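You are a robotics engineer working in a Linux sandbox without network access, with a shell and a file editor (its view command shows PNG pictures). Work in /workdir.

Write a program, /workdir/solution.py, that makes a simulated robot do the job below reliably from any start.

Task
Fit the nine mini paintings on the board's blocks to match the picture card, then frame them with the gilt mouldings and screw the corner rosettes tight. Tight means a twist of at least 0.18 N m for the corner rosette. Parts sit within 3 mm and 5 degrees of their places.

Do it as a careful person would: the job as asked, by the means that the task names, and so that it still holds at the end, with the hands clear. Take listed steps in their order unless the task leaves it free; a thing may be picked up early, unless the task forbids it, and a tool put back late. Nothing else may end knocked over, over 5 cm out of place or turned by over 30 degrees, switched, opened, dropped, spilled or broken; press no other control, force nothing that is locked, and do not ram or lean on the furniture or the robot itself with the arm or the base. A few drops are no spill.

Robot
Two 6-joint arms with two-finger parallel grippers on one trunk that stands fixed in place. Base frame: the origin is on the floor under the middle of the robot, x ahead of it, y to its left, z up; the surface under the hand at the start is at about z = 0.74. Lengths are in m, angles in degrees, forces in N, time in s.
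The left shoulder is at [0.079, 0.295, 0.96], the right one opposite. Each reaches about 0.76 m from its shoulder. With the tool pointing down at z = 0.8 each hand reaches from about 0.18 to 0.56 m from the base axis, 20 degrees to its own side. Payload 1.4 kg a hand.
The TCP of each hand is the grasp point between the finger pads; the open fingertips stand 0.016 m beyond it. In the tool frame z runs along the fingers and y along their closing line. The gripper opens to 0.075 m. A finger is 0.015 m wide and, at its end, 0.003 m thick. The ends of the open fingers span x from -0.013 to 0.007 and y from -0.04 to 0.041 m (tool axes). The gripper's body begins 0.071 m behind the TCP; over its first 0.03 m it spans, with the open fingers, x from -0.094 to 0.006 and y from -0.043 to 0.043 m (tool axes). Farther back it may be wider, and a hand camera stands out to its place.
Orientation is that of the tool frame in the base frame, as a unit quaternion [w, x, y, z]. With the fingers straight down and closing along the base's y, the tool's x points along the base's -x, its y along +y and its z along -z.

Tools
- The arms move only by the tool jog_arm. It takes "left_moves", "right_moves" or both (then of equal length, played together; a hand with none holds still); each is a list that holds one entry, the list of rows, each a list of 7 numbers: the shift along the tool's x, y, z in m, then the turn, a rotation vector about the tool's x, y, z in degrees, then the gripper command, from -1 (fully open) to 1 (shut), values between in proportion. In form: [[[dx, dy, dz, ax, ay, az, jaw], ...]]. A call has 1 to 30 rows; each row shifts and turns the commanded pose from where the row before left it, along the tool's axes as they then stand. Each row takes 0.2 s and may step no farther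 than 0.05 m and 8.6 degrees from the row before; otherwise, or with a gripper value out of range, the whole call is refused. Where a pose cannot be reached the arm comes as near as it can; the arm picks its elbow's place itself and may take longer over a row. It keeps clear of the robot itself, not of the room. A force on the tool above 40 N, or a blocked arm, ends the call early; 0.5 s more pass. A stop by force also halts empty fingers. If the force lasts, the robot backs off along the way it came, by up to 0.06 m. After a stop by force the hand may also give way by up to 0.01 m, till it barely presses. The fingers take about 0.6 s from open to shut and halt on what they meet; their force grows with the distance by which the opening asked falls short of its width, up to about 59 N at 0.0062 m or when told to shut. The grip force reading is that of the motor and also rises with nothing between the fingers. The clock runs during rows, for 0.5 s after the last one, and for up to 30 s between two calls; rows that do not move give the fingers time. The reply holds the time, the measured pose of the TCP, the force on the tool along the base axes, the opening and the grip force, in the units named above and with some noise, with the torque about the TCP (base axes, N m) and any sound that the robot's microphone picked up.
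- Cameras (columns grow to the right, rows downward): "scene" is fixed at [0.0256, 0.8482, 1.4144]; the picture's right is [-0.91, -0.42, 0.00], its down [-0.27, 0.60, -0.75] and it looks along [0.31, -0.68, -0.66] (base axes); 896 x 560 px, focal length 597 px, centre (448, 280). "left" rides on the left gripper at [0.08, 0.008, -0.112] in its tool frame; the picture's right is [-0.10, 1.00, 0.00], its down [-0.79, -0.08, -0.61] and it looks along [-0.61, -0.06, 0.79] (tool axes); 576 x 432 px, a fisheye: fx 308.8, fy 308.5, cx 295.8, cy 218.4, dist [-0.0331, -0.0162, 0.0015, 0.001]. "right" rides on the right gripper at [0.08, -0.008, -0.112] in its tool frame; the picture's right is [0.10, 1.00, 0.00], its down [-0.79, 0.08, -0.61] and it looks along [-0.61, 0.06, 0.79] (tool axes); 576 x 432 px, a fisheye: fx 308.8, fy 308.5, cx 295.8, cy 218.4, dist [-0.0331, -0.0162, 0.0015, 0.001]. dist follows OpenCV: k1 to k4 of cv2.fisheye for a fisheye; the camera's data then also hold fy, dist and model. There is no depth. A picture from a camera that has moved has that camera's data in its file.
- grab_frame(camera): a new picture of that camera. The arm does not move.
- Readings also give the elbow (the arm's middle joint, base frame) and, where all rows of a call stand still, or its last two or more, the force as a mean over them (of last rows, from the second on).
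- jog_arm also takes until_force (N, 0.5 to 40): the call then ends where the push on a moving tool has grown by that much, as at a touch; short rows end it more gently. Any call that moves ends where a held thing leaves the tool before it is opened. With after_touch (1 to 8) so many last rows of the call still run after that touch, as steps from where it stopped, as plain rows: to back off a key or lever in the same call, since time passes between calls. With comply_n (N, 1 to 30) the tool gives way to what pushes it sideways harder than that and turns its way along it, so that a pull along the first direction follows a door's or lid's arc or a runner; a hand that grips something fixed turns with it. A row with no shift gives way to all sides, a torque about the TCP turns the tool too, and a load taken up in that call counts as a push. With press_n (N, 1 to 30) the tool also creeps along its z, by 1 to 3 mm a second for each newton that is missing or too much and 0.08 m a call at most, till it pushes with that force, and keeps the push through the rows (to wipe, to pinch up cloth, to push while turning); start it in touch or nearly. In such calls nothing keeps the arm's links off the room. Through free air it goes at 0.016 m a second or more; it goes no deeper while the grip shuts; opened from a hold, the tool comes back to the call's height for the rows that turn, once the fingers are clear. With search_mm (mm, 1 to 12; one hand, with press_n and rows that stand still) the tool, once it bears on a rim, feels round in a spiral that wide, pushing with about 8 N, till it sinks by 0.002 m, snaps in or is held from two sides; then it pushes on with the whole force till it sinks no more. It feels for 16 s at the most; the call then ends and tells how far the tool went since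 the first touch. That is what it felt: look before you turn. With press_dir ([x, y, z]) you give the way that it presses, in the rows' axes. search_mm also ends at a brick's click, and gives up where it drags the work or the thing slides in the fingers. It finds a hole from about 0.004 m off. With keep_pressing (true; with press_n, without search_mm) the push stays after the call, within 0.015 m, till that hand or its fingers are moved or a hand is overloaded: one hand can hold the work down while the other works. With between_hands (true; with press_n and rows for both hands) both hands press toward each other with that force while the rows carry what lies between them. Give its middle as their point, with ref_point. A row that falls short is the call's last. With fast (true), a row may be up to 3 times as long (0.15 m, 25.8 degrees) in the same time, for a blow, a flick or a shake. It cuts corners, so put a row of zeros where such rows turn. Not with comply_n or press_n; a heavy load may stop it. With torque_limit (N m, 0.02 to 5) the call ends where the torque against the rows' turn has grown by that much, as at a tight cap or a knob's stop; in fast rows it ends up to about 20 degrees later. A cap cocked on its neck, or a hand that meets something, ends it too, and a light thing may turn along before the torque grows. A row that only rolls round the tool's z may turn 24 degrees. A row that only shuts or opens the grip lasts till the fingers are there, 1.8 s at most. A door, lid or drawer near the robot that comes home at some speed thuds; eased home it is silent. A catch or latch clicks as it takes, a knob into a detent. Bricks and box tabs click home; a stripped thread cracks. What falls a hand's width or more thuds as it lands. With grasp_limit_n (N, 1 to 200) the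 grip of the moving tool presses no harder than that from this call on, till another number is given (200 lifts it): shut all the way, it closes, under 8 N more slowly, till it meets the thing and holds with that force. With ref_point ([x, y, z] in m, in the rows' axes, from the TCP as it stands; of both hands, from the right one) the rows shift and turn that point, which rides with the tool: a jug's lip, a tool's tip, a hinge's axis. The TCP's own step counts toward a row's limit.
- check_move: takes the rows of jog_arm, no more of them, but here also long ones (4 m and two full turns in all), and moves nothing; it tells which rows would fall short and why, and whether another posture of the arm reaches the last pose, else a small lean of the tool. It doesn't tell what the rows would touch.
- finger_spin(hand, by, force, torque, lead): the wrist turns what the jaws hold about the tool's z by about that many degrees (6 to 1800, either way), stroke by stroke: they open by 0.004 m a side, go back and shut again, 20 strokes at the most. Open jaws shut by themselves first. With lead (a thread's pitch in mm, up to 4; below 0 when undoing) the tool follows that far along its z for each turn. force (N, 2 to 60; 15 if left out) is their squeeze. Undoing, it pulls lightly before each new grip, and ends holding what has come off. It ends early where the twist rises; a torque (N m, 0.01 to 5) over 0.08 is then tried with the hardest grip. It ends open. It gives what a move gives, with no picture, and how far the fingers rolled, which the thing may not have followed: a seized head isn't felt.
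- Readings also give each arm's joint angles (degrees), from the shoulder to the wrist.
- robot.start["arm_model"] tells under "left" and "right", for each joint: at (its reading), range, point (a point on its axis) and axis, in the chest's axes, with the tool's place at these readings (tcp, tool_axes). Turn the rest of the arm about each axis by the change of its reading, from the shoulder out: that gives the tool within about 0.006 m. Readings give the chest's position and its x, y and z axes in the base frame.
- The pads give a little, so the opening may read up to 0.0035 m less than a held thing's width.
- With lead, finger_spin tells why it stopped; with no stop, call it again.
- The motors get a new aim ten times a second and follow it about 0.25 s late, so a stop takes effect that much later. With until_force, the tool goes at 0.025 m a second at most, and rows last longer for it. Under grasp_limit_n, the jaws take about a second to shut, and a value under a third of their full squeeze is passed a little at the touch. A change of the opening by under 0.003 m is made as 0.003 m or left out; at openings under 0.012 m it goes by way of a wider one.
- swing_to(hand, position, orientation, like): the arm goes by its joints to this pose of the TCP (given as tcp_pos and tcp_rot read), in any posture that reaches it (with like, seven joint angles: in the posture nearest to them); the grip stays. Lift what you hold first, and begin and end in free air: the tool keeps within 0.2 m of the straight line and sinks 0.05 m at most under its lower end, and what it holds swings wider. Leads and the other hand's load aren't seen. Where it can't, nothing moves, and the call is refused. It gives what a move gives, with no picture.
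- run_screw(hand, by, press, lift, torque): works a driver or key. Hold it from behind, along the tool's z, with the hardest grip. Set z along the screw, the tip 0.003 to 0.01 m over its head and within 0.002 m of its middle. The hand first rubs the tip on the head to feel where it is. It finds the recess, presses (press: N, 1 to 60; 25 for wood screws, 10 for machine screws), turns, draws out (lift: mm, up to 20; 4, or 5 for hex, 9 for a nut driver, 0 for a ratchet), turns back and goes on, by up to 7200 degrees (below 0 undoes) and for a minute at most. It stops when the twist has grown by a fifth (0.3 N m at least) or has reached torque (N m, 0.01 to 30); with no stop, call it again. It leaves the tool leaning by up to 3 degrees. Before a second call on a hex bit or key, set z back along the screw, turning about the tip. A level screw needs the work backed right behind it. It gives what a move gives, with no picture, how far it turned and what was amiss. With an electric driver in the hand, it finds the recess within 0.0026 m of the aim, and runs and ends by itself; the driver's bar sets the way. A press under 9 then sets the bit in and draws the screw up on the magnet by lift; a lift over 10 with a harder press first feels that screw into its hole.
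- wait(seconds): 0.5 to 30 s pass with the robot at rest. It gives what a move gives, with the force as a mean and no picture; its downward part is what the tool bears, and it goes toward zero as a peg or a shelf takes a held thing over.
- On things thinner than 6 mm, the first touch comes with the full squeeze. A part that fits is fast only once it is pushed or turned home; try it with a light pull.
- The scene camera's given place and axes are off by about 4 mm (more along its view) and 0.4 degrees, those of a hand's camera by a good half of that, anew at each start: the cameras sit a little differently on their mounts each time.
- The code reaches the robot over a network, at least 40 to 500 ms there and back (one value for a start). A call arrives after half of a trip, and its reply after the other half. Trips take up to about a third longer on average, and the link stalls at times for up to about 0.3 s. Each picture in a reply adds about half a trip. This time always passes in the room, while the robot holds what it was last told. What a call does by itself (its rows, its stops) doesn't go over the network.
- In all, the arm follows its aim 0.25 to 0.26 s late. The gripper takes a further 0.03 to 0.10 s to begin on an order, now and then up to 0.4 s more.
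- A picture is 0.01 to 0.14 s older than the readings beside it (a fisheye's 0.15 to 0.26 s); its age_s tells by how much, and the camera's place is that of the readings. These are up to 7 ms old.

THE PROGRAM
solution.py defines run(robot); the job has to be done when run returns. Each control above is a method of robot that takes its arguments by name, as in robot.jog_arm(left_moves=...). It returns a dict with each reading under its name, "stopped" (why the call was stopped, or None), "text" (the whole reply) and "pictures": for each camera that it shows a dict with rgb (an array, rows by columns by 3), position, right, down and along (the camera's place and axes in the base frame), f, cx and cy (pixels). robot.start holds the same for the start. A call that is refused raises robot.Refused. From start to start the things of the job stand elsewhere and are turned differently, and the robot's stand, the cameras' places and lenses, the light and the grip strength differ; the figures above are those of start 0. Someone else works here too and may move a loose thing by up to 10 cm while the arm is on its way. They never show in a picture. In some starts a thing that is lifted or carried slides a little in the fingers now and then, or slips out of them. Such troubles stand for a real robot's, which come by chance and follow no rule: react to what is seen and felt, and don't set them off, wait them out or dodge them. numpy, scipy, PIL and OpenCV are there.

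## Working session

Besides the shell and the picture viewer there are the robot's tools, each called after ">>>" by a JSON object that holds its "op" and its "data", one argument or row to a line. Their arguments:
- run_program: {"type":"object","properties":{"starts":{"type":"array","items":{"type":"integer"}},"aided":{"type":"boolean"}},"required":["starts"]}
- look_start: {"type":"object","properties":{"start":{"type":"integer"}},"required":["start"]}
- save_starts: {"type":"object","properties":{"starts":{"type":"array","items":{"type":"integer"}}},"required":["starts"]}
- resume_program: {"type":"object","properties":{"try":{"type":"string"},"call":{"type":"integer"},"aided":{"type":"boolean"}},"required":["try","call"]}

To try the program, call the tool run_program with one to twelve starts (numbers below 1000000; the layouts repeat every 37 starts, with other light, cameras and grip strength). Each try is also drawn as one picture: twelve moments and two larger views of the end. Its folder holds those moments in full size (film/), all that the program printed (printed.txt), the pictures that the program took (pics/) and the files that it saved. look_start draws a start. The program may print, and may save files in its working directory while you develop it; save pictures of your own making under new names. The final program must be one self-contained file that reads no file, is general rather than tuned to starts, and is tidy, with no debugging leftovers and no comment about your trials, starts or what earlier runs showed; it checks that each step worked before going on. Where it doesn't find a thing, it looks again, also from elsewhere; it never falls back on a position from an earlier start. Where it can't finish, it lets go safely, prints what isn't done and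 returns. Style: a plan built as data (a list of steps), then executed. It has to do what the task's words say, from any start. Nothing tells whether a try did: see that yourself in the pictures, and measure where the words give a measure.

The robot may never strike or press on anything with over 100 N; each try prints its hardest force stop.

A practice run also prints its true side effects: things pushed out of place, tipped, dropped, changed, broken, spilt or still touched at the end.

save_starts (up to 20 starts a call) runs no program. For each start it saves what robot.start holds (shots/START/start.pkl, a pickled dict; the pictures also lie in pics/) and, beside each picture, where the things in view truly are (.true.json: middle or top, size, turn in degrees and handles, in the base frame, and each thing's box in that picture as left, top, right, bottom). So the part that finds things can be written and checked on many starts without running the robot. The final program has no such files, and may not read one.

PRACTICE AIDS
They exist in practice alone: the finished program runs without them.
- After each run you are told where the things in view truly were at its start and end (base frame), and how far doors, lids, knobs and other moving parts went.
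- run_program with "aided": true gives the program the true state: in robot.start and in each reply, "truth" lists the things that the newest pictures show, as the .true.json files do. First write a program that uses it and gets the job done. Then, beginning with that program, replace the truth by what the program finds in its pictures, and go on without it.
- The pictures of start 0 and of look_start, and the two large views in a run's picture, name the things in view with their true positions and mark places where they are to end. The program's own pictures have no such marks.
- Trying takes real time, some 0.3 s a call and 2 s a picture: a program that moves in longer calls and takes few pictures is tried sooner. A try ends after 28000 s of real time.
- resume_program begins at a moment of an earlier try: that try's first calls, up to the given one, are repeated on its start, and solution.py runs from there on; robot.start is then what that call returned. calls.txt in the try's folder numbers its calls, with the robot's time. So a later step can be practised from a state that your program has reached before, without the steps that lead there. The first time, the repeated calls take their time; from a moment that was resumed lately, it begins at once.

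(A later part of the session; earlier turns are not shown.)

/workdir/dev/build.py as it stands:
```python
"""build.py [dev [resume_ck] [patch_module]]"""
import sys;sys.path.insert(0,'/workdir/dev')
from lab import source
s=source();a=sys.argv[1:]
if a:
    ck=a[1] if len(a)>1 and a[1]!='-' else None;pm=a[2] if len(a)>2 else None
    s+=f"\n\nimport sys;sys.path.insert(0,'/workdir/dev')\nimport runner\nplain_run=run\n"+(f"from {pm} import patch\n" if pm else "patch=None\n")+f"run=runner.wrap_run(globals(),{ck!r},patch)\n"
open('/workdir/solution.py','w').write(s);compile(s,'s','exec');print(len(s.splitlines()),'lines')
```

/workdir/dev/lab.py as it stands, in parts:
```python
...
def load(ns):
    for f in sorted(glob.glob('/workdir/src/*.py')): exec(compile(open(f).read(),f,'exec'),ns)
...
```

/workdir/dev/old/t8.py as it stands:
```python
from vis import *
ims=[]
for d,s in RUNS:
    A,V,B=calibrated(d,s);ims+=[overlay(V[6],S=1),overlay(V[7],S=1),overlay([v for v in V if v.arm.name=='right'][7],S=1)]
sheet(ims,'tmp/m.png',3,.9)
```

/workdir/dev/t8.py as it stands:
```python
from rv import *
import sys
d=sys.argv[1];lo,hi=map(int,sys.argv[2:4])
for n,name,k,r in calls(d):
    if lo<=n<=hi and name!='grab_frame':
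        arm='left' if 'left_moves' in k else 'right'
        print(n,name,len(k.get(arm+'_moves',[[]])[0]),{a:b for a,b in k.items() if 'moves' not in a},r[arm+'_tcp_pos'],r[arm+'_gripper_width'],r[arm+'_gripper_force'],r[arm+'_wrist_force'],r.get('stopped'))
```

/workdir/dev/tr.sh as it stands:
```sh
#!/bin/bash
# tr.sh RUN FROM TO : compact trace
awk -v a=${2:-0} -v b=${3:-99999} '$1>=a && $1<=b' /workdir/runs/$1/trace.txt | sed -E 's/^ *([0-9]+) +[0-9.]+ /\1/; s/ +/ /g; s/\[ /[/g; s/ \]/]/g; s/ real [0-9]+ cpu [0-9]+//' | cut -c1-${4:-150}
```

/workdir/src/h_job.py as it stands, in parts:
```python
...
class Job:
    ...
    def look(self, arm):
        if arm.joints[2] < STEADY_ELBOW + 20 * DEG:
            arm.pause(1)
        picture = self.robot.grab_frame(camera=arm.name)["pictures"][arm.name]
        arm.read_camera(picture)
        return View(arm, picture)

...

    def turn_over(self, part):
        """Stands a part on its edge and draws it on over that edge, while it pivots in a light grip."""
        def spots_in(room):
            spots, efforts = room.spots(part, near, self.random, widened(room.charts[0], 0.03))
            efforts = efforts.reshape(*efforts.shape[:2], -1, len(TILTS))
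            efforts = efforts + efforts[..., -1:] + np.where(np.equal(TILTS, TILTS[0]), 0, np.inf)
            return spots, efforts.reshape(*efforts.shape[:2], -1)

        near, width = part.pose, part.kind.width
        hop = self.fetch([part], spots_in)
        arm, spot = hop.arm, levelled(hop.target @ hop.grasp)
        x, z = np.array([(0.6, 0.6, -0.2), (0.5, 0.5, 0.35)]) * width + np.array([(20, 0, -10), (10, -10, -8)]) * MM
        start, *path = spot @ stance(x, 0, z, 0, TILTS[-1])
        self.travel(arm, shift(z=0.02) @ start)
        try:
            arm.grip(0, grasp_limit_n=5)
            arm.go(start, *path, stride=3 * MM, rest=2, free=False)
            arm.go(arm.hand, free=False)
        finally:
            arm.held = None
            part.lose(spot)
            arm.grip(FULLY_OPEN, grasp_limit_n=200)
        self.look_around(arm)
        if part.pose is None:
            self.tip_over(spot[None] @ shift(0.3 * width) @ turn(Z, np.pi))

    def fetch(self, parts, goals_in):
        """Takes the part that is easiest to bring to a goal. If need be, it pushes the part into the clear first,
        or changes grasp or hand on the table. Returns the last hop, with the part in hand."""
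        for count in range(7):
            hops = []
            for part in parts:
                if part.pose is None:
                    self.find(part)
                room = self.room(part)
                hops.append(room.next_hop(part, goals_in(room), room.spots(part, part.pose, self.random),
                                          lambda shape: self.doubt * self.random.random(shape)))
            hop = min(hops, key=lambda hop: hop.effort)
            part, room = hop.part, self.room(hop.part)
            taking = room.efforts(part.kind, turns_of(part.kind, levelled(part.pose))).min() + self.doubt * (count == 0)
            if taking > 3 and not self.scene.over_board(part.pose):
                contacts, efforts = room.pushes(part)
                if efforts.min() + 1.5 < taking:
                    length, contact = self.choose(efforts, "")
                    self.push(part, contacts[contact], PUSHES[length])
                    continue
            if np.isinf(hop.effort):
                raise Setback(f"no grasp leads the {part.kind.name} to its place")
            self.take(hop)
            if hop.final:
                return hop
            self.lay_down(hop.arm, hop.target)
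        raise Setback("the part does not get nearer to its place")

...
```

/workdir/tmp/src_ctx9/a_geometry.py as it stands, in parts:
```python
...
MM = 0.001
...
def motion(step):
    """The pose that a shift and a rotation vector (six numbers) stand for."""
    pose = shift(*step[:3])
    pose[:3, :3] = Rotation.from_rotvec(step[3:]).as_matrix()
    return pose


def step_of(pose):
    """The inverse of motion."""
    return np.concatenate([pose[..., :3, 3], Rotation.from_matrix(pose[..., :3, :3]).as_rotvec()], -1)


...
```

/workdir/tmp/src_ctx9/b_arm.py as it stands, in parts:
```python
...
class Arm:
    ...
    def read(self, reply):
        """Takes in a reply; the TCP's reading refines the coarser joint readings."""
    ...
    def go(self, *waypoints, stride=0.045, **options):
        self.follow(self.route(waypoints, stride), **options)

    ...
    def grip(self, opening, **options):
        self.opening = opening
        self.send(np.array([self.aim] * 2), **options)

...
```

>>> {"op": "run_program", "data": {
  "starts": [1037,1074,1111,1148,0,3,4,5,7,8],
  "aided": true
}}

```text
start 1037: the program ran to its end; ended at 751 s after 415 calls; force stops 0; side effects: none; picture: runs/035_start1037/film.png
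truly, at the start (base frame, m): mounting board middle [0.345, 0.066, 0.757], turned -89.0 degrees; mini painting middle [0.526, 0.31, 0.746], turned -119.0 degrees; mini painting middle [0.25, 0.308, 0.746], turned 29.0 degrees; mini painting middle [0.553, 0.169, 0.746], turned -113.0 degrees; mini painting middle [0.604, 0.531, 0.746], turned -139.0 degrees; mini painting middle [0.25, 0.518, 0.746], turned -93.0 degrees; mini painting middle [0.568, 0.419, 0.746], turned -44.0 degrees; mini painting middle [0.372, 0.267, 0.746], turned 171.0 degrees; mini painting middle [0.541, 0.067, 0.746], turned -176.0 degrees; mini painting middle [0.339, 0.363, 0.746], turned 34.0 degrees; gilt moulding middle [0.38, -0.09, 0.747], turned 0.0 degrees; gilt moulding middle [0.42, -0.146, 0.747], turned 176.0 degrees; gilt moulding middle [0.331, -0.231, 0.747], turned -14.0 degrees; gilt moulding middle [0.361, -0.444, 0.747], turned 169.0 degrees; corner rosette middle [0.244, -0.364, 0.746], turned 175.0 degrees; corner rosette middle [0.216, -0.134, 0.746], turned -70.0 degrees
truly, at the end (base frame, m): mounting board middle [0.345, 0.066, 0.757], turned -89.0 degrees; mini painting middle [0.526, 0.31, 0.746], turned -119.0 degrees; mini painting middle [0.25, 0.308, 0.746], turned 29.0 degrees; mini painting middle [0.553, 0.169, 0.746], turned -113.0 degrees; mini painting middle [0.604, 0.531, 0.746], turned -139.0 degrees; mini painting middle [0.25, 0.518, 0.746], turned -93.0 degrees; mini painting middle [0.568, 0.419, 0.746], turned -44.0 degrees; mini painting middle [0.372, 0.267, 0.746], turned 171.0 degrees; mini painting middle [0.541, 0.067, 0.746], turned -176.0 degrees; mini painting middle [0.339, 0.363, 0.746], turned 34.0 degrees; gilt moulding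 middle [0.38, -0.09, 0.747], turned 0.0 degrees; gilt moulding middle [0.42, -0.146, 0.747], turned 176.0 degrees; gilt moulding middle [0.331, -0.231, 0.747], turned -14.0 degrees; gilt moulding middle [0.361, -0.444, 0.747], turned 169.0 degrees; corner rosette middle [0.244, -0.364, 0.746], turned 175.0 degrees; corner rosette middle [0.216, -0.134, 0.746], turned -70.0 degrees

start 1074: the program ran to its end; ended at 771 s after 477 calls; force stops 0; side effects: none; picture: runs/035_start1074/film.png
truly, at the start (base frame, m): mounting board middle [0.345, 0.066, 0.757], turned -89.0 degrees; mini painting middle [0.526, 0.31, 0.746], turned -119.0 degrees; mini painting middle [0.25, 0.308, 0.746], turned 29.0 degrees; mini painting middle [0.553, 0.169, 0.746], turned -113.0 degrees; mini painting middle [0.604, 0.531, 0.746], turned -139.0 degrees; mini painting middle [0.25, 0.518, 0.746], turned -93.0 degrees; mini painting middle [0.568, 0.419, 0.746], turned -44.0 degrees; mini painting middle [0.372, 0.267, 0.746], turned 171.0 degrees; mini painting middle [0.541, 0.067, 0.746], turned -176.0 degrees; mini painting middle [0.339, 0.363, 0.746], turned 34.0 degrees; gilt moulding middle [0.38, -0.09, 0.747], turned 0.0 degrees; gilt moulding middle [0.42, -0.146, 0.747], turned 176.0 degrees; gilt moulding middle [0.331, -0.231, 0.747], turned -14.0 degrees; gilt moulding middle [0.361, -0.444, 0.747], turned 169.0 degrees; corner rosette middle [0.244, -0.364, 0.746], turned 175.0 degrees; corner rosette middle [0.216, -0.134, 0.746], turned -70.0 degrees
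truly, at the end (base frame, m): mounting board middle [0.345, 0.066, 0.757], turned -89.0 degrees; mini painting middle [0.526, 0.31, 0.746], turned -119.0 degrees; mini painting middle [0.25, 0.308, 0.746], turned 29.0 degrees; mini painting middle [0.553, 0.169, 0.746], turned -113.0 degrees; mini painting middle [0.604, 0.531, 0.746], turned -139.0 degrees; mini painting middle [0.25, 0.518, 0.746], turned -93.0 degrees; mini painting middle [0.372, 0.267, 0.746], turned 171.0 degrees; mini painting middle [0.541, 0.067, 0.746], turned -176.0 degrees; mini painting middle [0.339, 0.363, 0.746], turned 34.0 degrees; gilt moulding middle [0.38, -0.09, 0.747], turned 0.0 degrees; gilt moulding middle [0.42, -0.146, 0.747], turned 176.0 degrees; gilt moulding middle [0.331, -0.231, 0.747], turned -14.0 degrees; gilt moulding middle [0.361, -0.444, 0.747], turned 169.0 degrees; corner rosette middle [0.244, -0.364, 0.746], turned 175.0 degrees; corner rosette middle [0.216, -0.134, 0.746], turned -70.0 degrees; corner rosette middle [0.443, -0.387, 0.746], turned -33.0 degrees

start 1111: the program ran to its end; ended at 770 s after 473 calls; force stops 0; side effects: none; picture: runs/035_start1111/film.png
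truly, at the start (base frame, m): mounting board middle [0.345, 0.066, 0.757], turned -89.0 degrees; mini painting middle [0.526, 0.31, 0.746], turned -119.0 degrees; mini painting middle [0.25, 0.308, 0.746], turned 29.0 degrees; mini painting middle [0.553, 0.169, 0.746], turned -113.0 degrees; mini painting middle [0.604, 0.531, 0.746], turned -139.0 degrees; mini painting middle [0.25, 0.518, 0.746], turned -93.0 degrees; mini painting middle [0.568, 0.419, 0.746], turned -44.0 degrees; mini painting middle [0.372, 0.267, 0.746], turned 171.0 degrees; mini painting middle [0.541, 0.067, 0.746], turned -176.0 degrees; mini painting middle [0.339, 0.363, 0.746], turned 34.0 degrees; gilt moulding middle [0.38, -0.09, 0.747], turned 0.0 degrees; gilt moulding middle [0.42, -0.146, 0.747], turned 176.0 degrees; gilt moulding middle [0.331, -0.231, 0.747], turned -14.0 degrees; gilt moulding middle [0.361, -0.444, 0.747], turned 169.0 degrees; corner rosette middle [0.244, -0.364, 0.746], turned 175.0 degrees; corner rosette middle [0.216, -0.134, 0.746], turned -70.0 degrees
truly, at the end (base frame, m): mounting board middle [0.345, 0.066, 0.757], turned -89.0 degrees; mini painting middle [0.526, 0.31, 0.746], turned -119.0 degrees; mini painting middle [0.25, 0.308, 0.746], turned 29.0 degrees; mini painting middle [0.553, 0.169, 0.746], turned -113.0 degrees; mini painting middle [0.604, 0.531, 0.746], turned -139.0 degrees; mini painting middle [0.25, 0.518, 0.746], turned -93.0 degrees; mini painting middle [0.568, 0.419, 0.746], turned -44.0 degrees; mini painting middle [0.372, 0.267, 0.746], turned 171.0 degrees; mini painting middle [0.541, 0.067, 0.746], turned -176.0 degrees; mini painting middle [0.339, 0.363, 0.746], turned 34.0 degrees; gilt moulding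 middle [0.38, -0.09, 0.747], turned 0.0 degrees; gilt moulding middle [0.42, -0.146, 0.747], turned 176.0 degrees; gilt moulding middle [0.331, -0.231, 0.747], turned -14.0 degrees; gilt moulding middle [0.361, -0.444, 0.747], turned 169.0 degrees; corner rosette middle [0.244, -0.364, 0.746], turned 175.0 degrees; corner rosette middle [0.216, -0.134, 0.746], turned -70.0 degrees
turn: stopped in row 5 (right hand): the held thing left the tool; the commanded pose is now the measured one

start 1148: the program ran to its end; ended at 769 s after 453 calls; force stops 0; side effects: none; picture: runs/035_start1148/film.png
truly, at the start (base frame, m): mounting board middle [0.345, 0.066, 0.757], turned -89.0 degrees; mini painting middle [0.526, 0.31, 0.746], turned -119.0 degrees; mini painting middle [0.25, 0.308, 0.746], turned 29.0 degrees; mini painting middle [0.553, 0.169, 0.746], turned -113.0 degrees; mini painting middle [0.604, 0.531, 0.746], turned -139.0 degrees; mini painting middle [0.25, 0.518, 0.746], turned -93.0 degrees; mini painting middle [0.568, 0.419, 0.746], turned -44.0 degrees; mini painting middle [0.372, 0.267, 0.746], turned 171.0 degrees; mini painting middle [0.541, 0.067, 0.746], turned -176.0 degrees; mini painting middle [0.339, 0.363, 0.746], turned 34.0 degrees; gilt moulding middle [0.38, -0.09, 0.747], turned 0.0 degrees; gilt moulding middle [0.42, -0.146, 0.747], turned 176.0 degrees; gilt moulding middle [0.331, -0.231, 0.747], turned -14.0 degrees; gilt moulding middle [0.361, -0.444, 0.747], turned 169.0 degrees; corner rosette middle [0.244, -0.364, 0.746], turned 175.0 degrees; corner rosette middle [0.216, -0.134, 0.746], turned -70.0 degrees
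truly, at the end (base frame, m): mounting board middle [0.345, 0.066, 0.757], turned -89.0 degrees; mini painting middle [0.526, 0.31, 0.746], turned -119.0 degrees; mini painting middle [0.25, 0.308, 0.746], turned 29.0 degrees; mini painting middle [0.553, 0.169, 0.746], turned -113.0 degrees; mini painting middle [0.604, 0.531, 0.746], turned -139.0 degrees; mini painting middle [0.25, 0.518, 0.746], turned -93.0 degrees; mini painting middle [0.568, 0.419, 0.746], turned -44.0 degrees; mini painting middle [0.372, 0.267, 0.746], turned 171.0 degrees; mini painting middle [0.541, 0.067, 0.746], turned -176.0 degrees; mini painting middle [0.339, 0.363, 0.746], turned 34.0 degrees; gilt moulding middle [0.38, -0.09, 0.747], turned 0.0 degrees; gilt moulding middle [0.42, -0.146, 0.747], turned 176.0 degrees; gilt moulding middle [0.331, -0.231, 0.747], turned -14.0 degrees; gilt moulding middle [0.361, -0.444, 0.747], turned 169.0 degrees; corner rosette middle [0.244, -0.364, 0.746], turned 175.0 degrees; corner rosette middle [0.216, -0.134, 0.746], turned -70.0 degrees

start 0: the program ran to its end; ended at 2696 s after 1775 calls; force stops 0; side effects: none; picture: runs/035_start0/film.png
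truly, at the start (base frame, m): mounting board middle [0.38, 0.09, 0.757], turned -90.0 degrees; mini painting middle [0.267, 0.345, 0.746], turned -172.0 degrees; mini painting middle [0.234, 0.535, 0.746], turned 76.0 degrees; mini painting middle [0.403, 0.434, 0.746], turned 32.0 degrees; mini painting middle [0.32, 0.454, 0.746], turned 166.0 degrees; mini painting middle [0.336, 0.545, 0.746], turned 160.0 degrees; mini painting middle [0.557, 0.234, 0.746], turned 6.0 degrees; mini painting middle [0.214, 0.198, 0.746], turned 92.0 degrees; mini painting middle [0.568, 0.082, 0.746], turned 13.0 degrees; mini painting middle [0.489, 0.49, 0.746], turned -63.0 degrees; gilt moulding middle [0.328, -0.104, 0.747], turned -1.0 degrees; gilt moulding middle [0.38, -0.146, 0.747], turned -180.0 degrees; gilt moulding middle [0.325, -0.205, 0.747], turned 179.0 degrees; gilt moulding middle [0.376, -0.28, 0.747], turned -1.0 degrees; corner rosette middle [0.648, -0.259, 0.746], turned 69.0 degrees; corner rosette middle [0.583, -0.199, 0.746], turned -68.0 degrees
truly, at the end (base frame, m): mounting board middle [0.383, 0.037, 0.757], turned -95.0 degrees; mini painting middle [0.455, 0.096, 0.762], turned -96.0 degrees; mini painting middle [0.449, 0.031, 0.762], turned -96.0 degrees; mini painting middle [0.443, -0.035, 0.762], turned -95.0 degrees; mini painting middle [0.39, 0.103, 0.762], turned -95.0 degrees; mini painting middle [0.383, 0.037, 0.762], turned -95.0 degrees; mini painting middle [0.377, -0.028, 0.762], turned -95.0 degrees; mini painting middle [0.324, 0.109, 0.762], turned -94.0 degrees; mini painting middle [0.318, 0.043, 0.762], turned -96.0 degrees; mini painting middle [0.312, -0.022, 0.762], turned -94.0 degrees; gilt moulding middle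 [0.269, 0.047, 0.759], turned -95.0 degrees; gilt moulding middle [0.498, 0.026, 0.759], turned 85.0 degrees; gilt moulding middle [0.393, 0.151, 0.759], turned 174.0 degrees; gilt moulding middle [0.373, -0.077, 0.759], turned -6.0 degrees; corner rosette middle [0.509, 0.141, 0.776], turned 168.0 degrees; corner rosette middle [0.258, -0.067, 0.772], turned -64.0 degrees
bring the board within reach: stopped in row 5 (right hand): the held thing left the tool; the commanded pose is now the measured one
turn parts face up: right hand out of reach, approached as far as the arm can
turn parts face up: the painting is not where it was
fit painting 2: stopped in row 8 (left hand): the held thing left the tool; the commanded pose is now the measured one
fit painting 5: stopped in row 3 (left hand): the held thing left the tool; the commanded pose is now the measured one
start rosette 1: stopped in row 5 (right hand): the held thing left the tool; the commanded pose is now the measured one
check moulding 1: the moulding does not sit in its place
lay moulding 1: the fingers did not close on the part
lay moulding 1: the moulding is not where it was
tighten rosette 1: the fingers did not close on the rosette
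tighten rosette 3: the rosette does not get tight
dev stop

start 3: the program ran to its end; ended at 3233 s after 1772 calls; force stops 0; side effects: none; picture: runs/035_start3/film.png
truly, at the start (base frame, m): mounting board middle [0.363, 0.001, 0.757], turned -95.0 degrees; mini painting middle [0.534, 0.217, 0.746], turned 38.0 degrees; mini painting middle [0.272, 0.205, 0.746], turned -154.0 degrees; mini painting middle [0.371, 0.493, 0.746], turned 152.0 degrees; mini painting middle [0.464, 0.432, 0.746], turned -9.0 degrees; mini painting middle [0.27, 0.417, 0.746], turned -13.0 degrees; mini painting middle [0.328, 0.312, 0.746], turned 166.0 degrees; mini painting middle [0.561, 0.039, 0.746], turned 57.0 degrees; mini painting middle [0.375, 0.203, 0.746], turned -19.0 degrees; mini painting middle [0.42, 0.295, 0.746], turned -163.0 degrees; gilt moulding middle [0.346, -0.189, 0.747], turned -2.0 degrees; gilt moulding middle [0.331, -0.248, 0.747], turned -177.0 degrees; gilt moulding middle [0.358, -0.312, 0.747], turned 179.0 degrees; gilt moulding middle [0.399, -0.415, 0.747], turned 177.0 degrees; corner rosette middle [0.288, -0.484, 0.746], turned 125.0 degrees; corner rosette middle [0.64, -0.33, 0.746], turned -24.0 degrees
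truly, at the end (base frame, m): mounting board middle [0.371, 0.006, 0.757], turned -95.0 degrees; mini painting middle [0.443, 0.066, 0.762], turned -95.0 degrees; mini painting middle [0.437, 0.001, 0.762], turned -95.0 degrees; mini painting middle [0.431, -0.065, 0.762], turned -95.0 degrees; mini painting middle [0.377, 0.071, 0.762], turned -95.0 degrees; mini painting middle [0.371, 0.006, 0.762], turned -95.0 degrees; mini painting middle [0.366, -0.06, 0.762], turned -95.0 degrees; mini painting middle [0.311, 0.077, 0.762], turned -95.0 degrees; mini painting middle [0.306, 0.011, 0.762], turned -95.0 degrees; mini painting middle [0.3, -0.054, 0.762], turned -95.0 degrees; gilt moulding middle [0.361, -0.109, 0.759], turned -5.0 degrees; gilt moulding middle [0.381, 0.12, 0.759], turned 175.0 degrees; gilt moulding middle [0.257, 0.015, 0.759], turned -95.0 degrees; gilt moulding middle [0.485, -0.004, 0.759], turned 85.0 degrees; corner rosette middle [0.266, 0.13, 0.772], turned 159.0 degrees; corner rosette middle [0.476, -0.118, 0.772], turned 154.0 degrees
fit painting 7: the painting is not where it was
fit painting 9: stopped in row 5 (left hand): the held thing left the tool; the commanded pose is now the measured one
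lay moulding 2: the moulding does not go between its studs
lay moulding 2: the moulding does not go between its studs
Done.

start 4: the program ran to its end; ended at 3219 s after 1809 calls; force stops 0; side effects: none; picture: runs/035_start4/film.png
truly, at the start (base frame, m): mounting board middle [0.457, 0.135, 0.757], turned -88.0 degrees; mini painting middle [0.661, 0.336, 0.746], turned -69.0 degrees; mini painting middle [0.396, 0.497, 0.746], turned 122.0 degrees; mini painting middle [0.577, 0.358, 0.746], turned -18.0 degrees; mini painting middle [0.502, 0.457, 0.746], turned 166.0 degrees; mini painting middle [0.467, 0.585, 0.746], turned -177.0 degrees; mini painting middle [0.65, 0.618, 0.746], turned -98.0 degrees; mini painting middle [0.341, 0.357, 0.746], turned 139.0 degrees; mini painting middle [0.433, 0.35, 0.746], turned 111.0 degrees; mini painting middle [0.722, 0.49, 0.746], turned 146.0 degrees; gilt moulding middle [0.492, -0.039, 0.747], turned 4.0 degrees; gilt moulding middle [0.474, -0.106, 0.747], turned -179.0 degrees; gilt moulding middle [0.434, -0.161, 0.747], turned -177.0 degrees; gilt moulding middle [0.469, -0.21, 0.747], turned -1.0 degrees; corner rosette middle [0.395, -0.322, 0.746], turned -166.0 degrees; corner rosette middle [0.423, -0.262, 0.746], turned -105.0 degrees
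truly, at the end (base frame, m): mounting board middle [0.446, 0.118, 0.757], turned -88.0 degrees; mini painting middle [0.51, 0.185, 0.762], turned -88.0 degrees; mini painting middle [0.512, 0.119, 0.762], turned -88.0 degrees; mini painting middle [0.514, 0.053, 0.762], turned -88.0 degrees; mini painting middle [0.444, 0.183, 0.762], turned -88.0 degrees; mini painting middle [0.447, 0.118, 0.762], turned -88.0 degrees; mini painting middle [0.448, 0.051, 0.762], turned -88.0 degrees; mini painting middle [0.378, 0.181, 0.762], turned -88.0 degrees; mini painting middle [0.38, 0.115, 0.762], turned -88.0 degrees; mini painting middle [0.382, 0.05, 0.762], turned -88.0 degrees; gilt moulding middle [0.561, 0.121, 0.759], turned 92.0 degrees; gilt moulding middle [0.444, 0.233, 0.759], turned -178.0 degrees; gilt moulding middle [0.332, 0.115, 0.759], turned -88.0 degrees; gilt moulding middle [0.449, 0.002, 0.759], turned 2.0 degrees; corner rosette middle [0.335, 0.0, 0.772], turned -144.0 degrees; corner rosette middle [0.328, 0.229, 0.772], turned -66.0 degrees
lay moulding 3: the moulding is not where it was
Done.

start 5: the program ran to its end; ended at 2827 s after 1578 calls; force stops 0; side effects: none; picture: runs/035_start5/film.png
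truly, at the start (base frame, m): mounting board middle [0.49, 0.1, 0.757], turned -173.0 degrees; mini painting middle [0.412, 0.592, 0.746], turned 155.0 degrees; mini painting middle [0.427, 0.294, 0.746], turned 116.0 degrees; mini painting middle [0.553, 0.292, 0.746], turned -61.0 degrees; mini painting middle [0.444, 0.495, 0.746], turned 131.0 degrees; mini painting middle [0.316, 0.458, 0.746], turned 106.0 degrees; mini painting middle [0.505, 0.403, 0.746], turned -124.0 degrees; mini painting middle [0.406, 0.373, 0.746], turned -172.0 degrees; mini painting middle [0.528, 0.534, 0.746], turned -165.0 degrees; mini painting middle [0.595, 0.399, 0.746], turned -76.0 degrees; gilt moulding middle [0.409, -0.079, 0.747], turned -4.0 degrees; gilt moulding middle [0.465, -0.149, 0.747], turned 176.0 degrees; gilt moulding middle [0.554, -0.209, 0.747], turned -4.0 degrees; gilt moulding middle [0.531, -0.413, 0.747], turned 158.0 degrees; corner rosette middle [0.587, -0.3, 0.746], turned 160.0 degrees; corner rosette middle [0.446, -0.3, 0.746], turned 17.0 degrees
truly, at the end (base frame, m): mounting board middle [0.48, 0.093, 0.757], turned -172.0 degrees; mini painting middle [0.536, 0.167, 0.762], turned -82.0 degrees; mini painting middle [0.545, 0.102, 0.762], turned -82.0 degrees; mini painting middle [0.554, 0.036, 0.762], turned -82.0 degrees; mini painting middle [0.471, 0.158, 0.762], turned -82.0 degrees; mini painting middle [0.48, 0.093, 0.762], turned -83.0 degrees; mini painting middle [0.489, 0.027, 0.762], turned -82.0 degrees; mini painting middle [0.405, 0.148, 0.762], turned -82.0 degrees; mini painting middle [0.415, 0.083, 0.762], turned -82.0 degrees; mini painting middle [0.424, 0.018, 0.762], turned -82.0 degrees; gilt moulding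 middle [0.465, 0.206, 0.759], turned -172.0 degrees; gilt moulding middle [0.367, 0.076, 0.759], turned -82.0 degrees; gilt moulding middle [0.594, 0.108, 0.759], turned 98.0 degrees; gilt moulding middle [0.496, -0.021, 0.759], turned 8.0 degrees; corner rosette middle [0.382, -0.037, 0.772], turned -61.0 degrees; corner rosette middle [0.35, 0.191, 0.772], turned 59.0 degrees
fit painting 5: stopped in row 11 (left hand): the held thing left the tool; the commanded pose is now the measured one
fit painting 8: stopped in row 4 (left hand): the held thing left the tool; the commanded pose is now the measured one
start rosette 3: stopped in row 4 (right hand): the held thing left the tool; the commanded pose is now the measured one
tighten rosette 4: the fingers did not close on the rosette
Done.

start 7: the program ran to its end; ended at 2708 s after 1733 calls; force stops 0; side effects: none; picture: runs/035_start7/film.png
truly, at the start (base frame, m): mounting board middle [0.41, 0.136, 0.757], turned -95.0 degrees; mini painting middle [0.505, 0.479, 0.746], turned 71.0 degrees; mini painting middle [0.301, 0.328, 0.746], turned 129.0 degrees; mini painting middle [0.607, 0.185, 0.746], turned -107.0 degrees; mini painting middle [0.301, 0.547, 0.746], turned -77.0 degrees; mini painting middle [0.659, 0.596, 0.746], turned -64.0 degrees; mini painting middle [0.528, 0.34, 0.746], turned -35.0 degrees; mini painting middle [0.468, 0.602, 0.746], turned -55.0 degrees; mini painting middle [0.607, 0.486, 0.746], turned -29.0 degrees; mini painting middle [0.441, 0.394, 0.746], turned 43.0 degrees; gilt moulding middle [0.436, -0.032, 0.747], turned 0.0 degrees; gilt moulding middle [0.45, -0.075, 0.747], turned 179.0 degrees; gilt moulding middle [0.38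, -0.163, 0.747], turned 4.0 degrees; gilt moulding middle [0.481, -0.361, 0.747], turned 13.0 degrees; corner rosette middle [0.277, -0.367, 0.746], turned 56.0 degrees; corner rosette middle [0.623, -0.234, 0.746], turned 54.0 degrees
truly, at the end (base frame, m): mounting board middle [0.405, 0.124, 0.757], turned -96.0 degrees; mini painting middle [0.478, 0.182, 0.762], turned -96.0 degrees; mini painting middle [0.471, 0.116, 0.762], turned -96.0 degrees; mini painting middle [0.464, 0.051, 0.762], turned -96.0 degrees; mini painting middle [0.412, 0.189, 0.762], turned -96.0 degrees; mini painting middle [0.406, 0.124, 0.762], turned -95.0 degrees; mini painting middle [0.399, 0.058, 0.762], turned -96.0 degrees; mini painting middle [0.347, 0.196, 0.762], turned -96.0 degrees; mini painting middle [0.34, 0.13, 0.762], turned -96.0 degrees; mini painting middle [0.333, 0.065, 0.762], turned -96.0 degrees; gilt moulding middle [0.292, 0.136, 0.759], turned -96.0 degrees; gilt moulding middle [0.419, 0.238, 0.759], turned 174.0 degrees; gilt moulding middle [0.394, 0.009, 0.759], turned -6.0 degrees; gilt moulding middle [0.521, 0.111, 0.759], turned 84.0 degrees; corner rosette middle [0.532, 0.226, 0.772], turned -29.0 degrees; corner rosette middle [0.279, 0.022, 0.772], turned -109.0 degrees
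fit painting 5: the painting lies out of reach
Done.

start 8: the program ran to its end; ended at 3128 s after 1981 calls; force stops 0; side effects: none; picture: runs/035_start8/film.png
truly, at the start (base frame, m): mounting board middle [0.457, 0.12, 0.757], turned -5.0 degrees; mini painting middle [0.447, 0.459, 0.746], turned 161.0 degrees; mini painting middle [0.334, 0.657, 0.746], turned 124.0 degrees; mini painting middle [0.557, 0.566, 0.746], turned 57.0 degrees; mini painting middle [0.564, 0.364, 0.746], turned -90.0 degrees; mini painting middle [0.659, 0.4, 0.746], turned -54.0 degrees; mini painting middle [0.407, 0.561, 0.746], turned 36.0 degrees; mini painting middle [0.264, 0.56, 0.746], turned 163.0 degrees; mini painting middle [0.367, 0.388, 0.746], turned 85.0 degrees; mini painting middle [0.26, 0.415, 0.746], turned -116.0 degrees; gilt moulding middle [0.274, 0.118, 0.747], turned -94.0 degrees; gilt moulding middle [0.394, -0.057, 0.747], turned 2.0 degrees; gilt moulding middle [0.352, -0.142, 0.747], turned -176.0 degrees; gilt moulding middle [0.363, -0.247, 0.747], turned 1.0 degrees; corner rosette middle [0.348, -0.316, 0.746], turned 79.0 degrees; corner rosette middle [0.605, -0.14, 0.746], turned 38.0 degrees
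truly, at the end (base frame, m): mounting board middle [0.444, 0.106, 0.757], turned -4.0 degrees; mini painting middle [0.514, 0.166, 0.762], turned -94.0 degrees; mini painting middle [0.51, 0.1, 0.762], turned -94.0 degrees; mini painting middle [0.505, 0.035, 0.762], turned -94.0 degrees; mini painting middle [0.449, 0.171, 0.762], turned -94.0 degrees; mini painting middle [0.444, 0.106, 0.762], turned -95.0 degrees; mini painting middle [0.439, 0.039, 0.762], turned -94.0 degrees; mini painting middle [0.383, 0.175, 0.762], turned -94.0 degrees; mini painting middle [0.378, 0.11, 0.762], turned -94.0 degrees; mini painting middle [0.373, 0.044, 0.762], turned -94.0 degrees; gilt moulding middle [0.33, 0.113, 0.759], turned -94.0 degrees; gilt moulding middle [0.436, -0.009, 0.759], turned -4.0 degrees; gilt moulding middle [0.452, 0.22, 0.759], turned 176.0 degrees; gilt moulding middle [0.559, 0.097, 0.759], turned 86.0 degrees; corner rosette middle [0.337, 0.228, 0.772], turned 112.0 degrees; corner rosette middle [0.567, 0.212, 0.772], turned -157.0 degrees
fit painting 5: the painting is not where it was
lay moulding 1: the board is not where it was
lay moulding 1: the board is not where it was
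start rosette 1: the rosette is not where it was
Done.
```

```bash
cd /workdir; for s in 1037 1074 1111 1148; do echo $s $(grep "FLIP\|FOUND" runs/035_start$s/trace.txt | awk '{ if ($3=="FLIP") printf "%s>%s ", substr($5,1,1), substr($7,1,1); else printf "[found %s] ", substr($5,1,1)}'); done; grep -n "SETBACK\|=====" runs/035_start0/trace.txt | awk '{$1=$1};1' | sed -E 's/ real.*//' | cut -d: -f2- | cut -c1-110 | awk '{printf "%s | ", $0} END {print ""}' | sed -E 's/ [0-9]+\.[0-9] / /g; s/===== //g; s/Setback//g'
```

```text
1037 F>T T>T T>T T>T T>T T>T T>T T>T T>T T>T T>T T>T T>T T>T T>T T>T T>T
1074 F>T T>T T>T T>T T>T T>T T>T T>T T>T T>T T>F F>T T>T T>T T>T T>F F>T T>T T>T
1111 F>T T>T T>T T>T T>T T>T T>T T>T T>N [found T] T>T T>T T>T T>T T>T T>T T>T T>T T>T T>T T>T
1148 F>T T>T T>T T>T T>T T>T T>T T>T T>T T>T T>T T>T T>T T>T T>T T>T T>T T>T
 0 read the card and find the parts |  69 bring the board within reach |  82 SETBACK ('stopped in row 5 (right hand): the held thing left the tool; the commanded pose is  |  82 recover |  88 find lost parts |  90 turn parts face up |  92 SETBACK ('right hand out of reach, approached as far as the arm can') |  92 recover |  98 turn parts face up |  100 SETBACK ('the painting is not where it was') |  100 recover |  106 find lost parts |  111 bring the board within reach |  162 fit painting 1 |  194 fit painting 2 |  205 SETBACK ('stopped in row 8 (left hand): the held thing left the tool; the commanded pose is  |  205 recover |  211 find lost parts |  213 fit painting 3 |  311 fit painting 4 |  355 fit painting 5 |  371 SETBACK ('stopped in row 3 (left hand): the held thing left the tool; the commanded pose is  |  371 recover |  377 find lost parts |  379 fit painting 6 |  411 fit painting 7 |  456 fit painting 8 |  487 fit painting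 9 |  512 fit painting 2 |  539 fit painting 5 |  567 lay moulding 1 |  615 lay moulding 2 |  684 lay moulding 3 |  724 lay moulding 4 |  793 start rosette 1 |  806 SETBACK ('stopped in row 5 (right hand): the held thing left the tool; the commanded pose i |  806 recover |  812 find lost parts |  814 check moulding 1 |  817 check moulding 2 |  819 check moulding 3 |  822 check moulding 4 |  824 start rosette 2 |  870 check moulding 1 |  873 check moulding 2 |  876 check moulding 3 |  879 check moulding 4 |  881 start rosette 3 |  942 check moulding 1 |  945 check moulding 2 |  947 check moulding 3 |  950 check moulding 4 |  960 start rosette 4 | 1105 check moulding 1 | 1159 SETBACK ('the moulding does not sit in its place') | 1159 recover | 1165 lay moulding 1 | 1181 SETBACK ('the fingers did not close on the part') | 1181 recover | 1187 lay moulding 1 | 1190 SETBACK ('the moulding is not where it was') | 1190 recover | 1196 lay moulding 1 | 1246 check moulding 2 | 1248 check moulding 3 | 1261 check moulding 4 | 1263 start rosette 1 | 1325 check moulding 2 | 1334 check moulding 3 | 1344 check moulding 4 | 1354 check moulding 1 | 1365 tighten rosette 1 | 1425 SETBACK ('the fingers did not close on the rosette') | 1425 recover | 1431 check moulding 2 | 1433 check moulding 3 | 1436 check moulding 4 | 1438 check moulding 1 | 1441 tighten rosette 2 | 1568 check moulding 2 | 1570 check moulding 3 | 1573 check moulding 4 | 1576 check moulding 1 | 1578 tighten rosette 3 | 1769 SETBACK ('the rosette does not get tight') | 1769 recover | 
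```

```bash
cd /workdir; ls runs/035_start1074/ck | sort -n | head -4; cat > dev/p_exp.py <<'EOF'
import os
def patch(G,job,R):
    np=G['np'];S=job.scene;log=G['log']
    def flips(R):
        src=open('/workdir/src/h_job.py').read();src=src[src.index('    def turn_over'):src.index('    def fetch')]
        src=src.replace('grasp_limit_n=5','grasp_limit_n=20')
        src=src.replace("            arm.go(start, *path, stride=3 * MM, rest=2, free=False)\n","""            for k,h in enumerate([start,start@motion(step_of(inv(start)@path[0])*.6),path[0],*[path[0]@motion(step_of(inv(path[0])@path[1])*s) for s in (.25,.5,.75,1)]]):
                arm.go(h, stride=3 * MM, rest=2, free=False);v=self.look(arm);log('AT',k,v.n,fmt(inv(spot)@arm.hand),arm.force,arm.gap)
            arm.go(arm.hand, free=False);self.look(arm);arm.grip(0.04);v=self.look(arm);log('open',v.n)
""")
        exec('class Var:\n'+src,G)
        p=next(p for p in S.parts if p.face_down)
        G['Var'].turn_over(job,p);log('FLIP',p.face_down)
    G['plain_run']=flips
EOF
n=$(ls runs/035_start1074/ck | sort -n | sed -n 2p | cut -d. -f1); echo $n; python dev/build.py dev /workdir/runs/035_start1074/ck/$n.pkl p_exp;  dev/tr.sh 035_start0 1365 1430 130; dev/tr.sh 035_start0 1578 1640 130
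```

```text
maps.npz
66.pkl
87.pkl
104.pkl
66
2060 lines
1365 look_at left (0.505 0.024 0.832 h-0 t20) eye [-8. -131. 175.] n430 s0.93
1365 gaps [-0.1 -0.7] n68 s1.00
1365 ===== tighten rosette 1
1367 sits True [-0.1 0.4 -0.3 -0. 0. -0.] n32 s1.00 B [398.6 25.6 740.8 0.4]
1369 lower [-0.2 -0.4 -0.5 0. -0.1 0.1] True
1371 stroke False z33.6 turned 179 T 0.02 F [1.8 -0.7 -0.4] gap 0.03
1375 sits True [-0.3 0.4 -1.3 -0. -0. -0.] n32 s1.00 B [397.2 24.4 741.1 0.1]
1378 lower [0.6 2.5 1.6 0.3 -0.1 0.] True
1382 stroke False z34.1 turned 179 T 0.03 F [1.1 0.5 -2.3] gap 0.03
1386 sits True [-0.2 0.3 -1.6 -0. -0. -0.] n32 s1.00 B [397.1 24.6 741. 0.2]
1387 lower [-0.7 -0.4 2.2 -0.3 0. -0.1] True
1393 stroke False z34.9 turned 180 T 0.0 F [0.3 -0.4 -0.1] gap 0.03
1397 sits True [-0.2 0.3 -1.9 -0. -0. -0.] n32 s1.00 B [397.1 24.4 740.8 0.2]
1399 lower [1.4 1.6 0.4 0.2 -0.1 0.1] True
1401 stroke False z34.1 turned 179 T 0.03 F [-0.8 0.2 -1.3] gap 0.03
1405 sits True [-0.3 0.3 -2.4 -0. -0. -0.] n32 s1.00 B [397.2 24.6 741.1 0.2]
1406 lower [0.9 0.6 1.6 0.1 -0. 0.1] True
1414 stroke False z34.8 turned 179 T -0.01 F [-0.7 0.2 0.6] gap 0.0297
1418 sits True [-0.3 0.2 -2.7 -0. -0. -0.] n32 s1.00 B [397.3 24.3 740.8 0.1]
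1419 lower [0.6 -0.8 1.3 -0.2 0. 0.2] True
1425 SETBACK Setback('the fingers did not close on the rosette')
1425 ===== recover
1578 look_at left (0.491 0.025 0.880 h0 t20) eye [-3. -147. 222.] n375 s0.79
1578 gaps [-0.3 -1.4] n66 s1.00
1578 ===== tighten rosette 3
1581 sits True [-0.8 -0.3 -1.8 0. -0. -0.] n32 s1.00 B [402.4 30.1 737.7 -2.]
1583 lower [-0.8 -1.5 -0.9 -0.1 0. 0.] True
1585 stroke False z32.3 turned 179 T 0.02 F [1.6 0.9 -1.1] gap 0.03
1589 sits True [-0.9 -0.4 -2.2 0. -0. -0.] n32 s1.00 B [401.1 31.6 737.9 -2.]
1590 lower [-1.2 3.7 -1.5 0.7 0.1 0.1] True
1594 stroke False z34.2 turned 179 T 0.03 F [1.3 0. 0.2] gap 0.03
1598 sits True [-0.7 -0.4 -2.7 0. -0. 0.] n32 s1.00 B [401. 32.1 738.1 -2.2]
1599 lower [0.2 0.8 -0.3 0.3 0.2 0.] True
1601 stroke False z30.8 turned 179 T 0.02 F [1.8 0.6 -3.5] gap 0.0297
1605 sits True [-0.7 -0.3 -3.2 0. -0. -0.] n31 s0.97 B [400.2 32.8 738. -2.5]
1606 lower [-1. 2.9 -0.6 0.4 -0.2 0.1] True
1610 stroke False z32.6 turned 180 T -0.04 F [1.8 0.8 -3.4] gap 0.0297
1614 sits True [-0.7 -0.4 -3.5 0. -0. 0.] n32 s1.00 B [399.2 33. 737.7 -3.]
1615 lower [-0.8 1.6 0.4 0.5 0.2 -0.2] True
1617 stroke False z31.6 turned 179 T 0.0 F [2. -0.1 -3.3] gap 0.03
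1621 sits True [-0.6 -0.4 -3.9 0. -0. 0.] n32 s1.00 B [398.6 33.4 737.7 -3.2]
1622 lower [0.7 0.3 0.1 0.3 -0. 0.3] True
1624 stroke False z31.6 turned 179 T 0.02 F [1.1 -0.1 0.] gap 0.0297
1628 sits True [-0.7 -0.6 -4.4 0. -0. 0.] n32 s1.00 B [398. 33.8 737.7 -3.5]
1629 lower [-0.4 2. -0.2 0.2 0.2 0.1] True
1631 stroke False z31.0 turned 179 T 0.05 F [0.4 0.2 -3.1] gap 0.0297
1635 sits True [-0.7 -0.5 -4.9 0. -0. 0.] n32 s1.00 B [397.3 34.2 737.8 -3.8]
1636 lower [-0.1 0.8 -0.7 0.4 0.1 0.3] True
1638 stroke False z29.7 turned 179 T 0.06 F [2.3 -0.2 -2.7] gap 0.03
```

>>> {"op": "resume_program", "data": {
  "try": "runs/035_start1074",
  "call": 87,
  "aided": true
}}

```text
start 1074: the program ran to its end; ended at 167 s after 0 calls; force stops 0; side effects: none; picture: runs/036_start1074/film.png
truly, at the start (base frame, m): mounting board middle [0.345, 0.066, 0.757], turned -89.0 degrees; mini painting middle [0.526, 0.31, 0.746], turned -119.0 degrees; mini painting middle [0.25, 0.308, 0.746], turned 29.0 degrees; mini painting middle [0.553, 0.169, 0.746], turned -113.0 degrees; mini painting middle [0.604, 0.531, 0.746], turned -139.0 degrees; mini painting middle [0.25, 0.518, 0.746], turned -93.0 degrees; mini painting middle [0.568, 0.419, 0.746], turned -44.0 degrees; mini painting middle [0.372, 0.267, 0.746], turned 171.0 degrees; mini painting middle [0.541, 0.067, 0.746], turned -176.0 degrees; mini painting middle [0.339, 0.363, 0.746], turned 34.0 degrees; gilt moulding middle [0.38, -0.09, 0.747], turned 0.0 degrees; gilt moulding middle [0.42, -0.146, 0.747], turned 176.0 degrees; gilt moulding middle [0.331, -0.231, 0.747], turned -14.0 degrees; gilt moulding middle [0.361, -0.444, 0.747], turned 169.0 degrees; corner rosette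 middle [0.244, -0.364, 0.746], turned 175.0 degrees; corner rosette middle [0.216, -0.134, 0.746], turned -70.0 degrees
truly, at the end (base frame, m): mounting board middle [0.345, 0.066, 0.757], turned -89.0 degrees; mini painting middle [0.526, 0.31, 0.746], turned -119.0 degrees; mini painting middle [0.25, 0.308, 0.746], turned 29.0 degrees; mini painting middle [0.553, 0.169, 0.746], turned -113.0 degrees; mini painting middle [0.604, 0.531, 0.746], turned -139.0 degrees; mini painting middle [0.25, 0.518, 0.746], turned -93.0 degrees; mini painting middle [0.568, 0.419, 0.746], turned -44.0 degrees; mini painting middle [0.372, 0.267, 0.746], turned 171.0 degrees; mini painting middle [0.541, 0.067, 0.746], turned -176.0 degrees; mini painting middle [0.339, 0.363, 0.746], turned 34.0 degrees; gilt moulding middle [0.38, -0.09, 0.747], turned 0.0 degrees; gilt moulding middle [0.42, -0.146, 0.747], turned 176.0 degrees; gilt moulding middle [0.331, -0.231, 0.747], turned -14.0 degrees; gilt moulding middle [0.361, -0.444, 0.747], turned 169.0 degrees; corner rosette middle [0.244, -0.364, 0.746], turned 175.0 degrees; corner rosette middle [0.216, -0.134, 0.746], turned -70.0 degrees
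Traceback (most recent call last):
  File "/workdir/dev/runner.py", line 101, in run
    G['plain_run'](R)
    ~~~~~~~~~~~~~~^^^
  File "/workdir/dev/p_exp.py", line 12, in flips
    p=next(p for p in S.parts if p.face_down)
StopIteration
```

```bash
cd /workdir; python dev/build.py dev /workdir/runs/035_start1074/ck/87.pkl p_exp; dev/tr.sh 035_start0 1640 1769 130 | grep "stroke\|sits" | cut -c1-75; cd dev; python t8.py 035_start0 1419 1425
```

```text
2060 lines
1642 sits True [-0.7 -0.6 -5.2 0. -0. 0.] n32 s1.00 B [396.7 34.9 737.9 -4.
1646 stroke False z29.7 turned 180 T 0.05 F [1.8 0.9 -1.2] gap 0.03
1650 sits True [-0.8 -0.8 -5.6 0. -0. 0.] n32 s1.00 B [395.7 35.6 738.1 -4.
1653 stroke False z30.3 turned 179 T 0.03 F [1.5 0.3 -1.6] gap 0.0297
1657 sits True [-0.7 -0.6 -6.2 0. -0. 0.] n32 s1.00 B [395.7 35.3 737.9 -4.
1661 stroke False z30.6 turned 179 T 0.04 F [2.3 0. -0.6] gap 0.03
1665 sits True [-0.8 -0.8 -6.7 0. -0. 0.] n31 s0.97 B [394.8 36. 738. -4.7]
1677 stroke True z32.3 turned 101 T 0.4 F [0.9 -0.7 -0.4] gap 0.0297
1681 sits True [-0.7 -0.7 -6.9 0. -0. 0.] n32 s1.00 B [395.1 36.2 738. -4.8
1688 stroke False z29.9 turned 7 T 0.11 F [-0.4 -0.3 -4.] gap 0.0303
1692 sits True [-0.7 -0.8 -6.9 0. -0. 0.] n32 s1.00 B [395.2 36.1 738. -5.4
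1707 stroke True z32.9 turned 12 T 0.43 F [0.4 0.5 3.5] gap 0.0297
1711 sits True [-0.8 -0.7 -6.9 0. -0. 0.] n32 s1.00 B [394.7 36.6 737.9 -5.
1719 stroke False z30.8 turned 9 T 0.07 F [0.2 -0.3 -0.3] gap 0.0303
1723 sits True [-0.8 -0.8 -7. 0. -0. 0.] n32 s1.00 B [394.1 37. 738.2 -5.3]
1735 stroke True z32.6 turned 11 T 0.39 F [-0.6 -0.1 0.4] gap 0.0297
1739 sits True [-0.8 -0.8 -6.9 0. -0. 0.] n32 s1.00 B [394.4 37. 737.9 -5.3
1747 stroke False z30.7 turned 9 T 0.08 F [1. -0.1 -3.] gap 0.03
1751 sits True [-0.7 -0.8 -6.8 0. -0. 0.] n32 s1.00 B [394.2 37.3 738.2 -5.
1766 stroke True z32.2 turned 14 T 0.47 F [1. 0.7 0.3] gap 0.0297
1419 jog_arm 5 {} [0.4995, 0.1427, 0.7932] 0.0519 0.0 [0.0, 0.1, 0.1] None
1420 jog_arm 2 {} [0.499, 0.1416, 0.7936] 0.0519 0.1 [-1.3, 1.0, -0.1] None
1421 jog_arm 2 {} [0.4984, 0.1412, 0.7902] 0.0519 0.0 [0.3, 0.7, 0.3] None
1422 jog_arm 2 {} [0.4995, 0.1412, 0.7935] 0.0519 0.1 [-1.3, -0.3, 0.3] None
1423 jog_arm 2 {} [0.4979, 0.1416, 0.7897] 0.0519 0.1 [0.3, 0.5, -0.1] None
1424 jog_arm 2 {} [0.4992, 0.1411, 0.7934] 0.0519 0.1 [-1.1, 0.1, -0.7] None
1425 jog_arm 2 {} [0.5014, 0.1378, 0.7985] 0.0 45.1 [-0.3, 1.5, 1.2] None
```

>>> {"op": "resume_program", "data": {
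  "try": "runs/035_start1074",
  "call": 87,
  "aided": true
}}

```text
start 1074: the program ran to its end; ended at 208 s after 35 calls; force stops 0; side effects: none; picture: runs/037_start1074/film.png
truly, at the start (base frame, m): mounting board middle [0.345, 0.066, 0.757], turned -89.0 degrees; mini painting middle [0.526, 0.31, 0.746], turned -119.0 degrees; mini painting middle [0.25, 0.308, 0.746], turned 29.0 degrees; mini painting middle [0.553, 0.169, 0.746], turned -113.0 degrees; mini painting middle [0.604, 0.531, 0.746], turned -139.0 degrees; mini painting middle [0.25, 0.518, 0.746], turned -93.0 degrees; mini painting middle [0.568, 0.419, 0.746], turned -44.0 degrees; mini painting middle [0.372, 0.267, 0.746], turned 171.0 degrees; mini painting middle [0.541, 0.067, 0.746], turned -176.0 degrees; mini painting middle [0.339, 0.363, 0.746], turned 34.0 degrees; gilt moulding middle [0.38, -0.09, 0.747], turned 0.0 degrees; gilt moulding middle [0.42, -0.146, 0.747], turned 176.0 degrees; gilt moulding middle [0.331, -0.231, 0.747], turned -14.0 degrees; gilt moulding middle [0.361, -0.444, 0.747], turned 169.0 degrees; corner rosette middle [0.244, -0.364, 0.746], turned 175.0 degrees; corner rosette middle [0.216, -0.134, 0.746], turned -70.0 degrees
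truly, at the end (base frame, m): mounting board middle [0.345, 0.066, 0.757], turned -89.0 degrees; mini painting middle [0.526, 0.31, 0.746], turned -119.0 degrees; mini painting middle [0.25, 0.308, 0.746], turned 29.0 degrees; mini painting middle [0.553, 0.169, 0.746], turned -113.0 degrees; mini painting middle [0.604, 0.531, 0.746], turned -139.0 degrees; mini painting middle [0.25, 0.518, 0.746], turned -93.0 degrees; mini painting middle [0.568, 0.419, 0.746], turned -44.0 degrees; mini painting middle [0.372, 0.267, 0.746], turned 171.0 degrees; mini painting middle [0.541, 0.067, 0.746], turned -176.0 degrees; mini painting middle [0.339, 0.363, 0.746], turned 34.0 degrees; gilt moulding middle [0.38, -0.09, 0.747], turned 0.0 degrees; gilt moulding middle [0.42, -0.146, 0.747], turned 176.0 degrees; gilt moulding middle [0.331, -0.231, 0.747], turned -14.0 degrees; gilt moulding middle [0.361, -0.444, 0.747], turned 169.0 degrees; corner rosette middle [0.244, -0.364, 0.746], turned 175.0 degrees; corner rosette middle [0.216, -0.134, 0.746], turned -70.0 degrees
```

```bash
cd /workdir; dev/tr.sh 037_start1074 0 999 | grep "AT\|open\|FLIP\|see_load"; cat > dev/t9.py <<'EOF'
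import sys,pickle,cv2,numpy as np
d=sys.argv[1];ns=list(map(int,sys.argv[2].split(',')));ims=[]
for n in ns:
    r=pickle.load(open(f'/workdir/runs/{d}/views/{n}.pkl','rb'));im=cv2.imdecode(r['png'],1)[110:270,210:370,::-1]
    im=cv2.resize(im,None,fx=1.5,fy=1.5,interpolation=cv2.INTER_CUBIC).copy();cv2.putText(im,str(n),(3,16),0,.6,(0,255,255),2);ims.append(im)
while len(ims)%5: ims.append(0*ims[0])
cv2.imwrite('/workdir/tmp/a.png',np.vstack([np.hstack(ims[i:i+5]) for i in range(0,len(ims),5)]))
EOF
python dev/t9.py 037_start1074 $(ls runs/037_start1074/views | cut -d. -f1 | sort -n | tail -11 | head -10 | paste -sd,)
```

```text
97 see_load [2.6 -2.3] p-26.2 s1.00
101 AT 0 101 [39.3 -1. 23.3 -0.5 -46.7 -0.1] [-0.2 0.8 0.5] 0.0311
103 AT 1 103 [26.7 0.7 10.9 -0.6 -46.7 0.1] [-0.3 0.1 1.7] 0.0311
105 AT 2 105 [26. 0.5 10.5 -0.8 -48.7 -0.6] [-0.5 -0.4 4.] 0.0311
107 AT 3 107 [17. 5.7 10.8 0.6 -48.9 -1.] [1.4 -1.2 2.] 0.0311
109 AT 4 109 [7.7 8.2 10.7 1.3 -48.9 -1.3] [0.7 -0.7 1.7] 0.0311
111 AT 5 111 [-0. 10. 10.5 1.8 -49. -1.7] [0.5 -1.1 4.2] 0.0311
113 AT 6 113 [-6.3 10.8 10.4 1.6 -49.9 -2.] [0. -0.8 4.2] 0.0311
117 open 117
122 FLIP True
```

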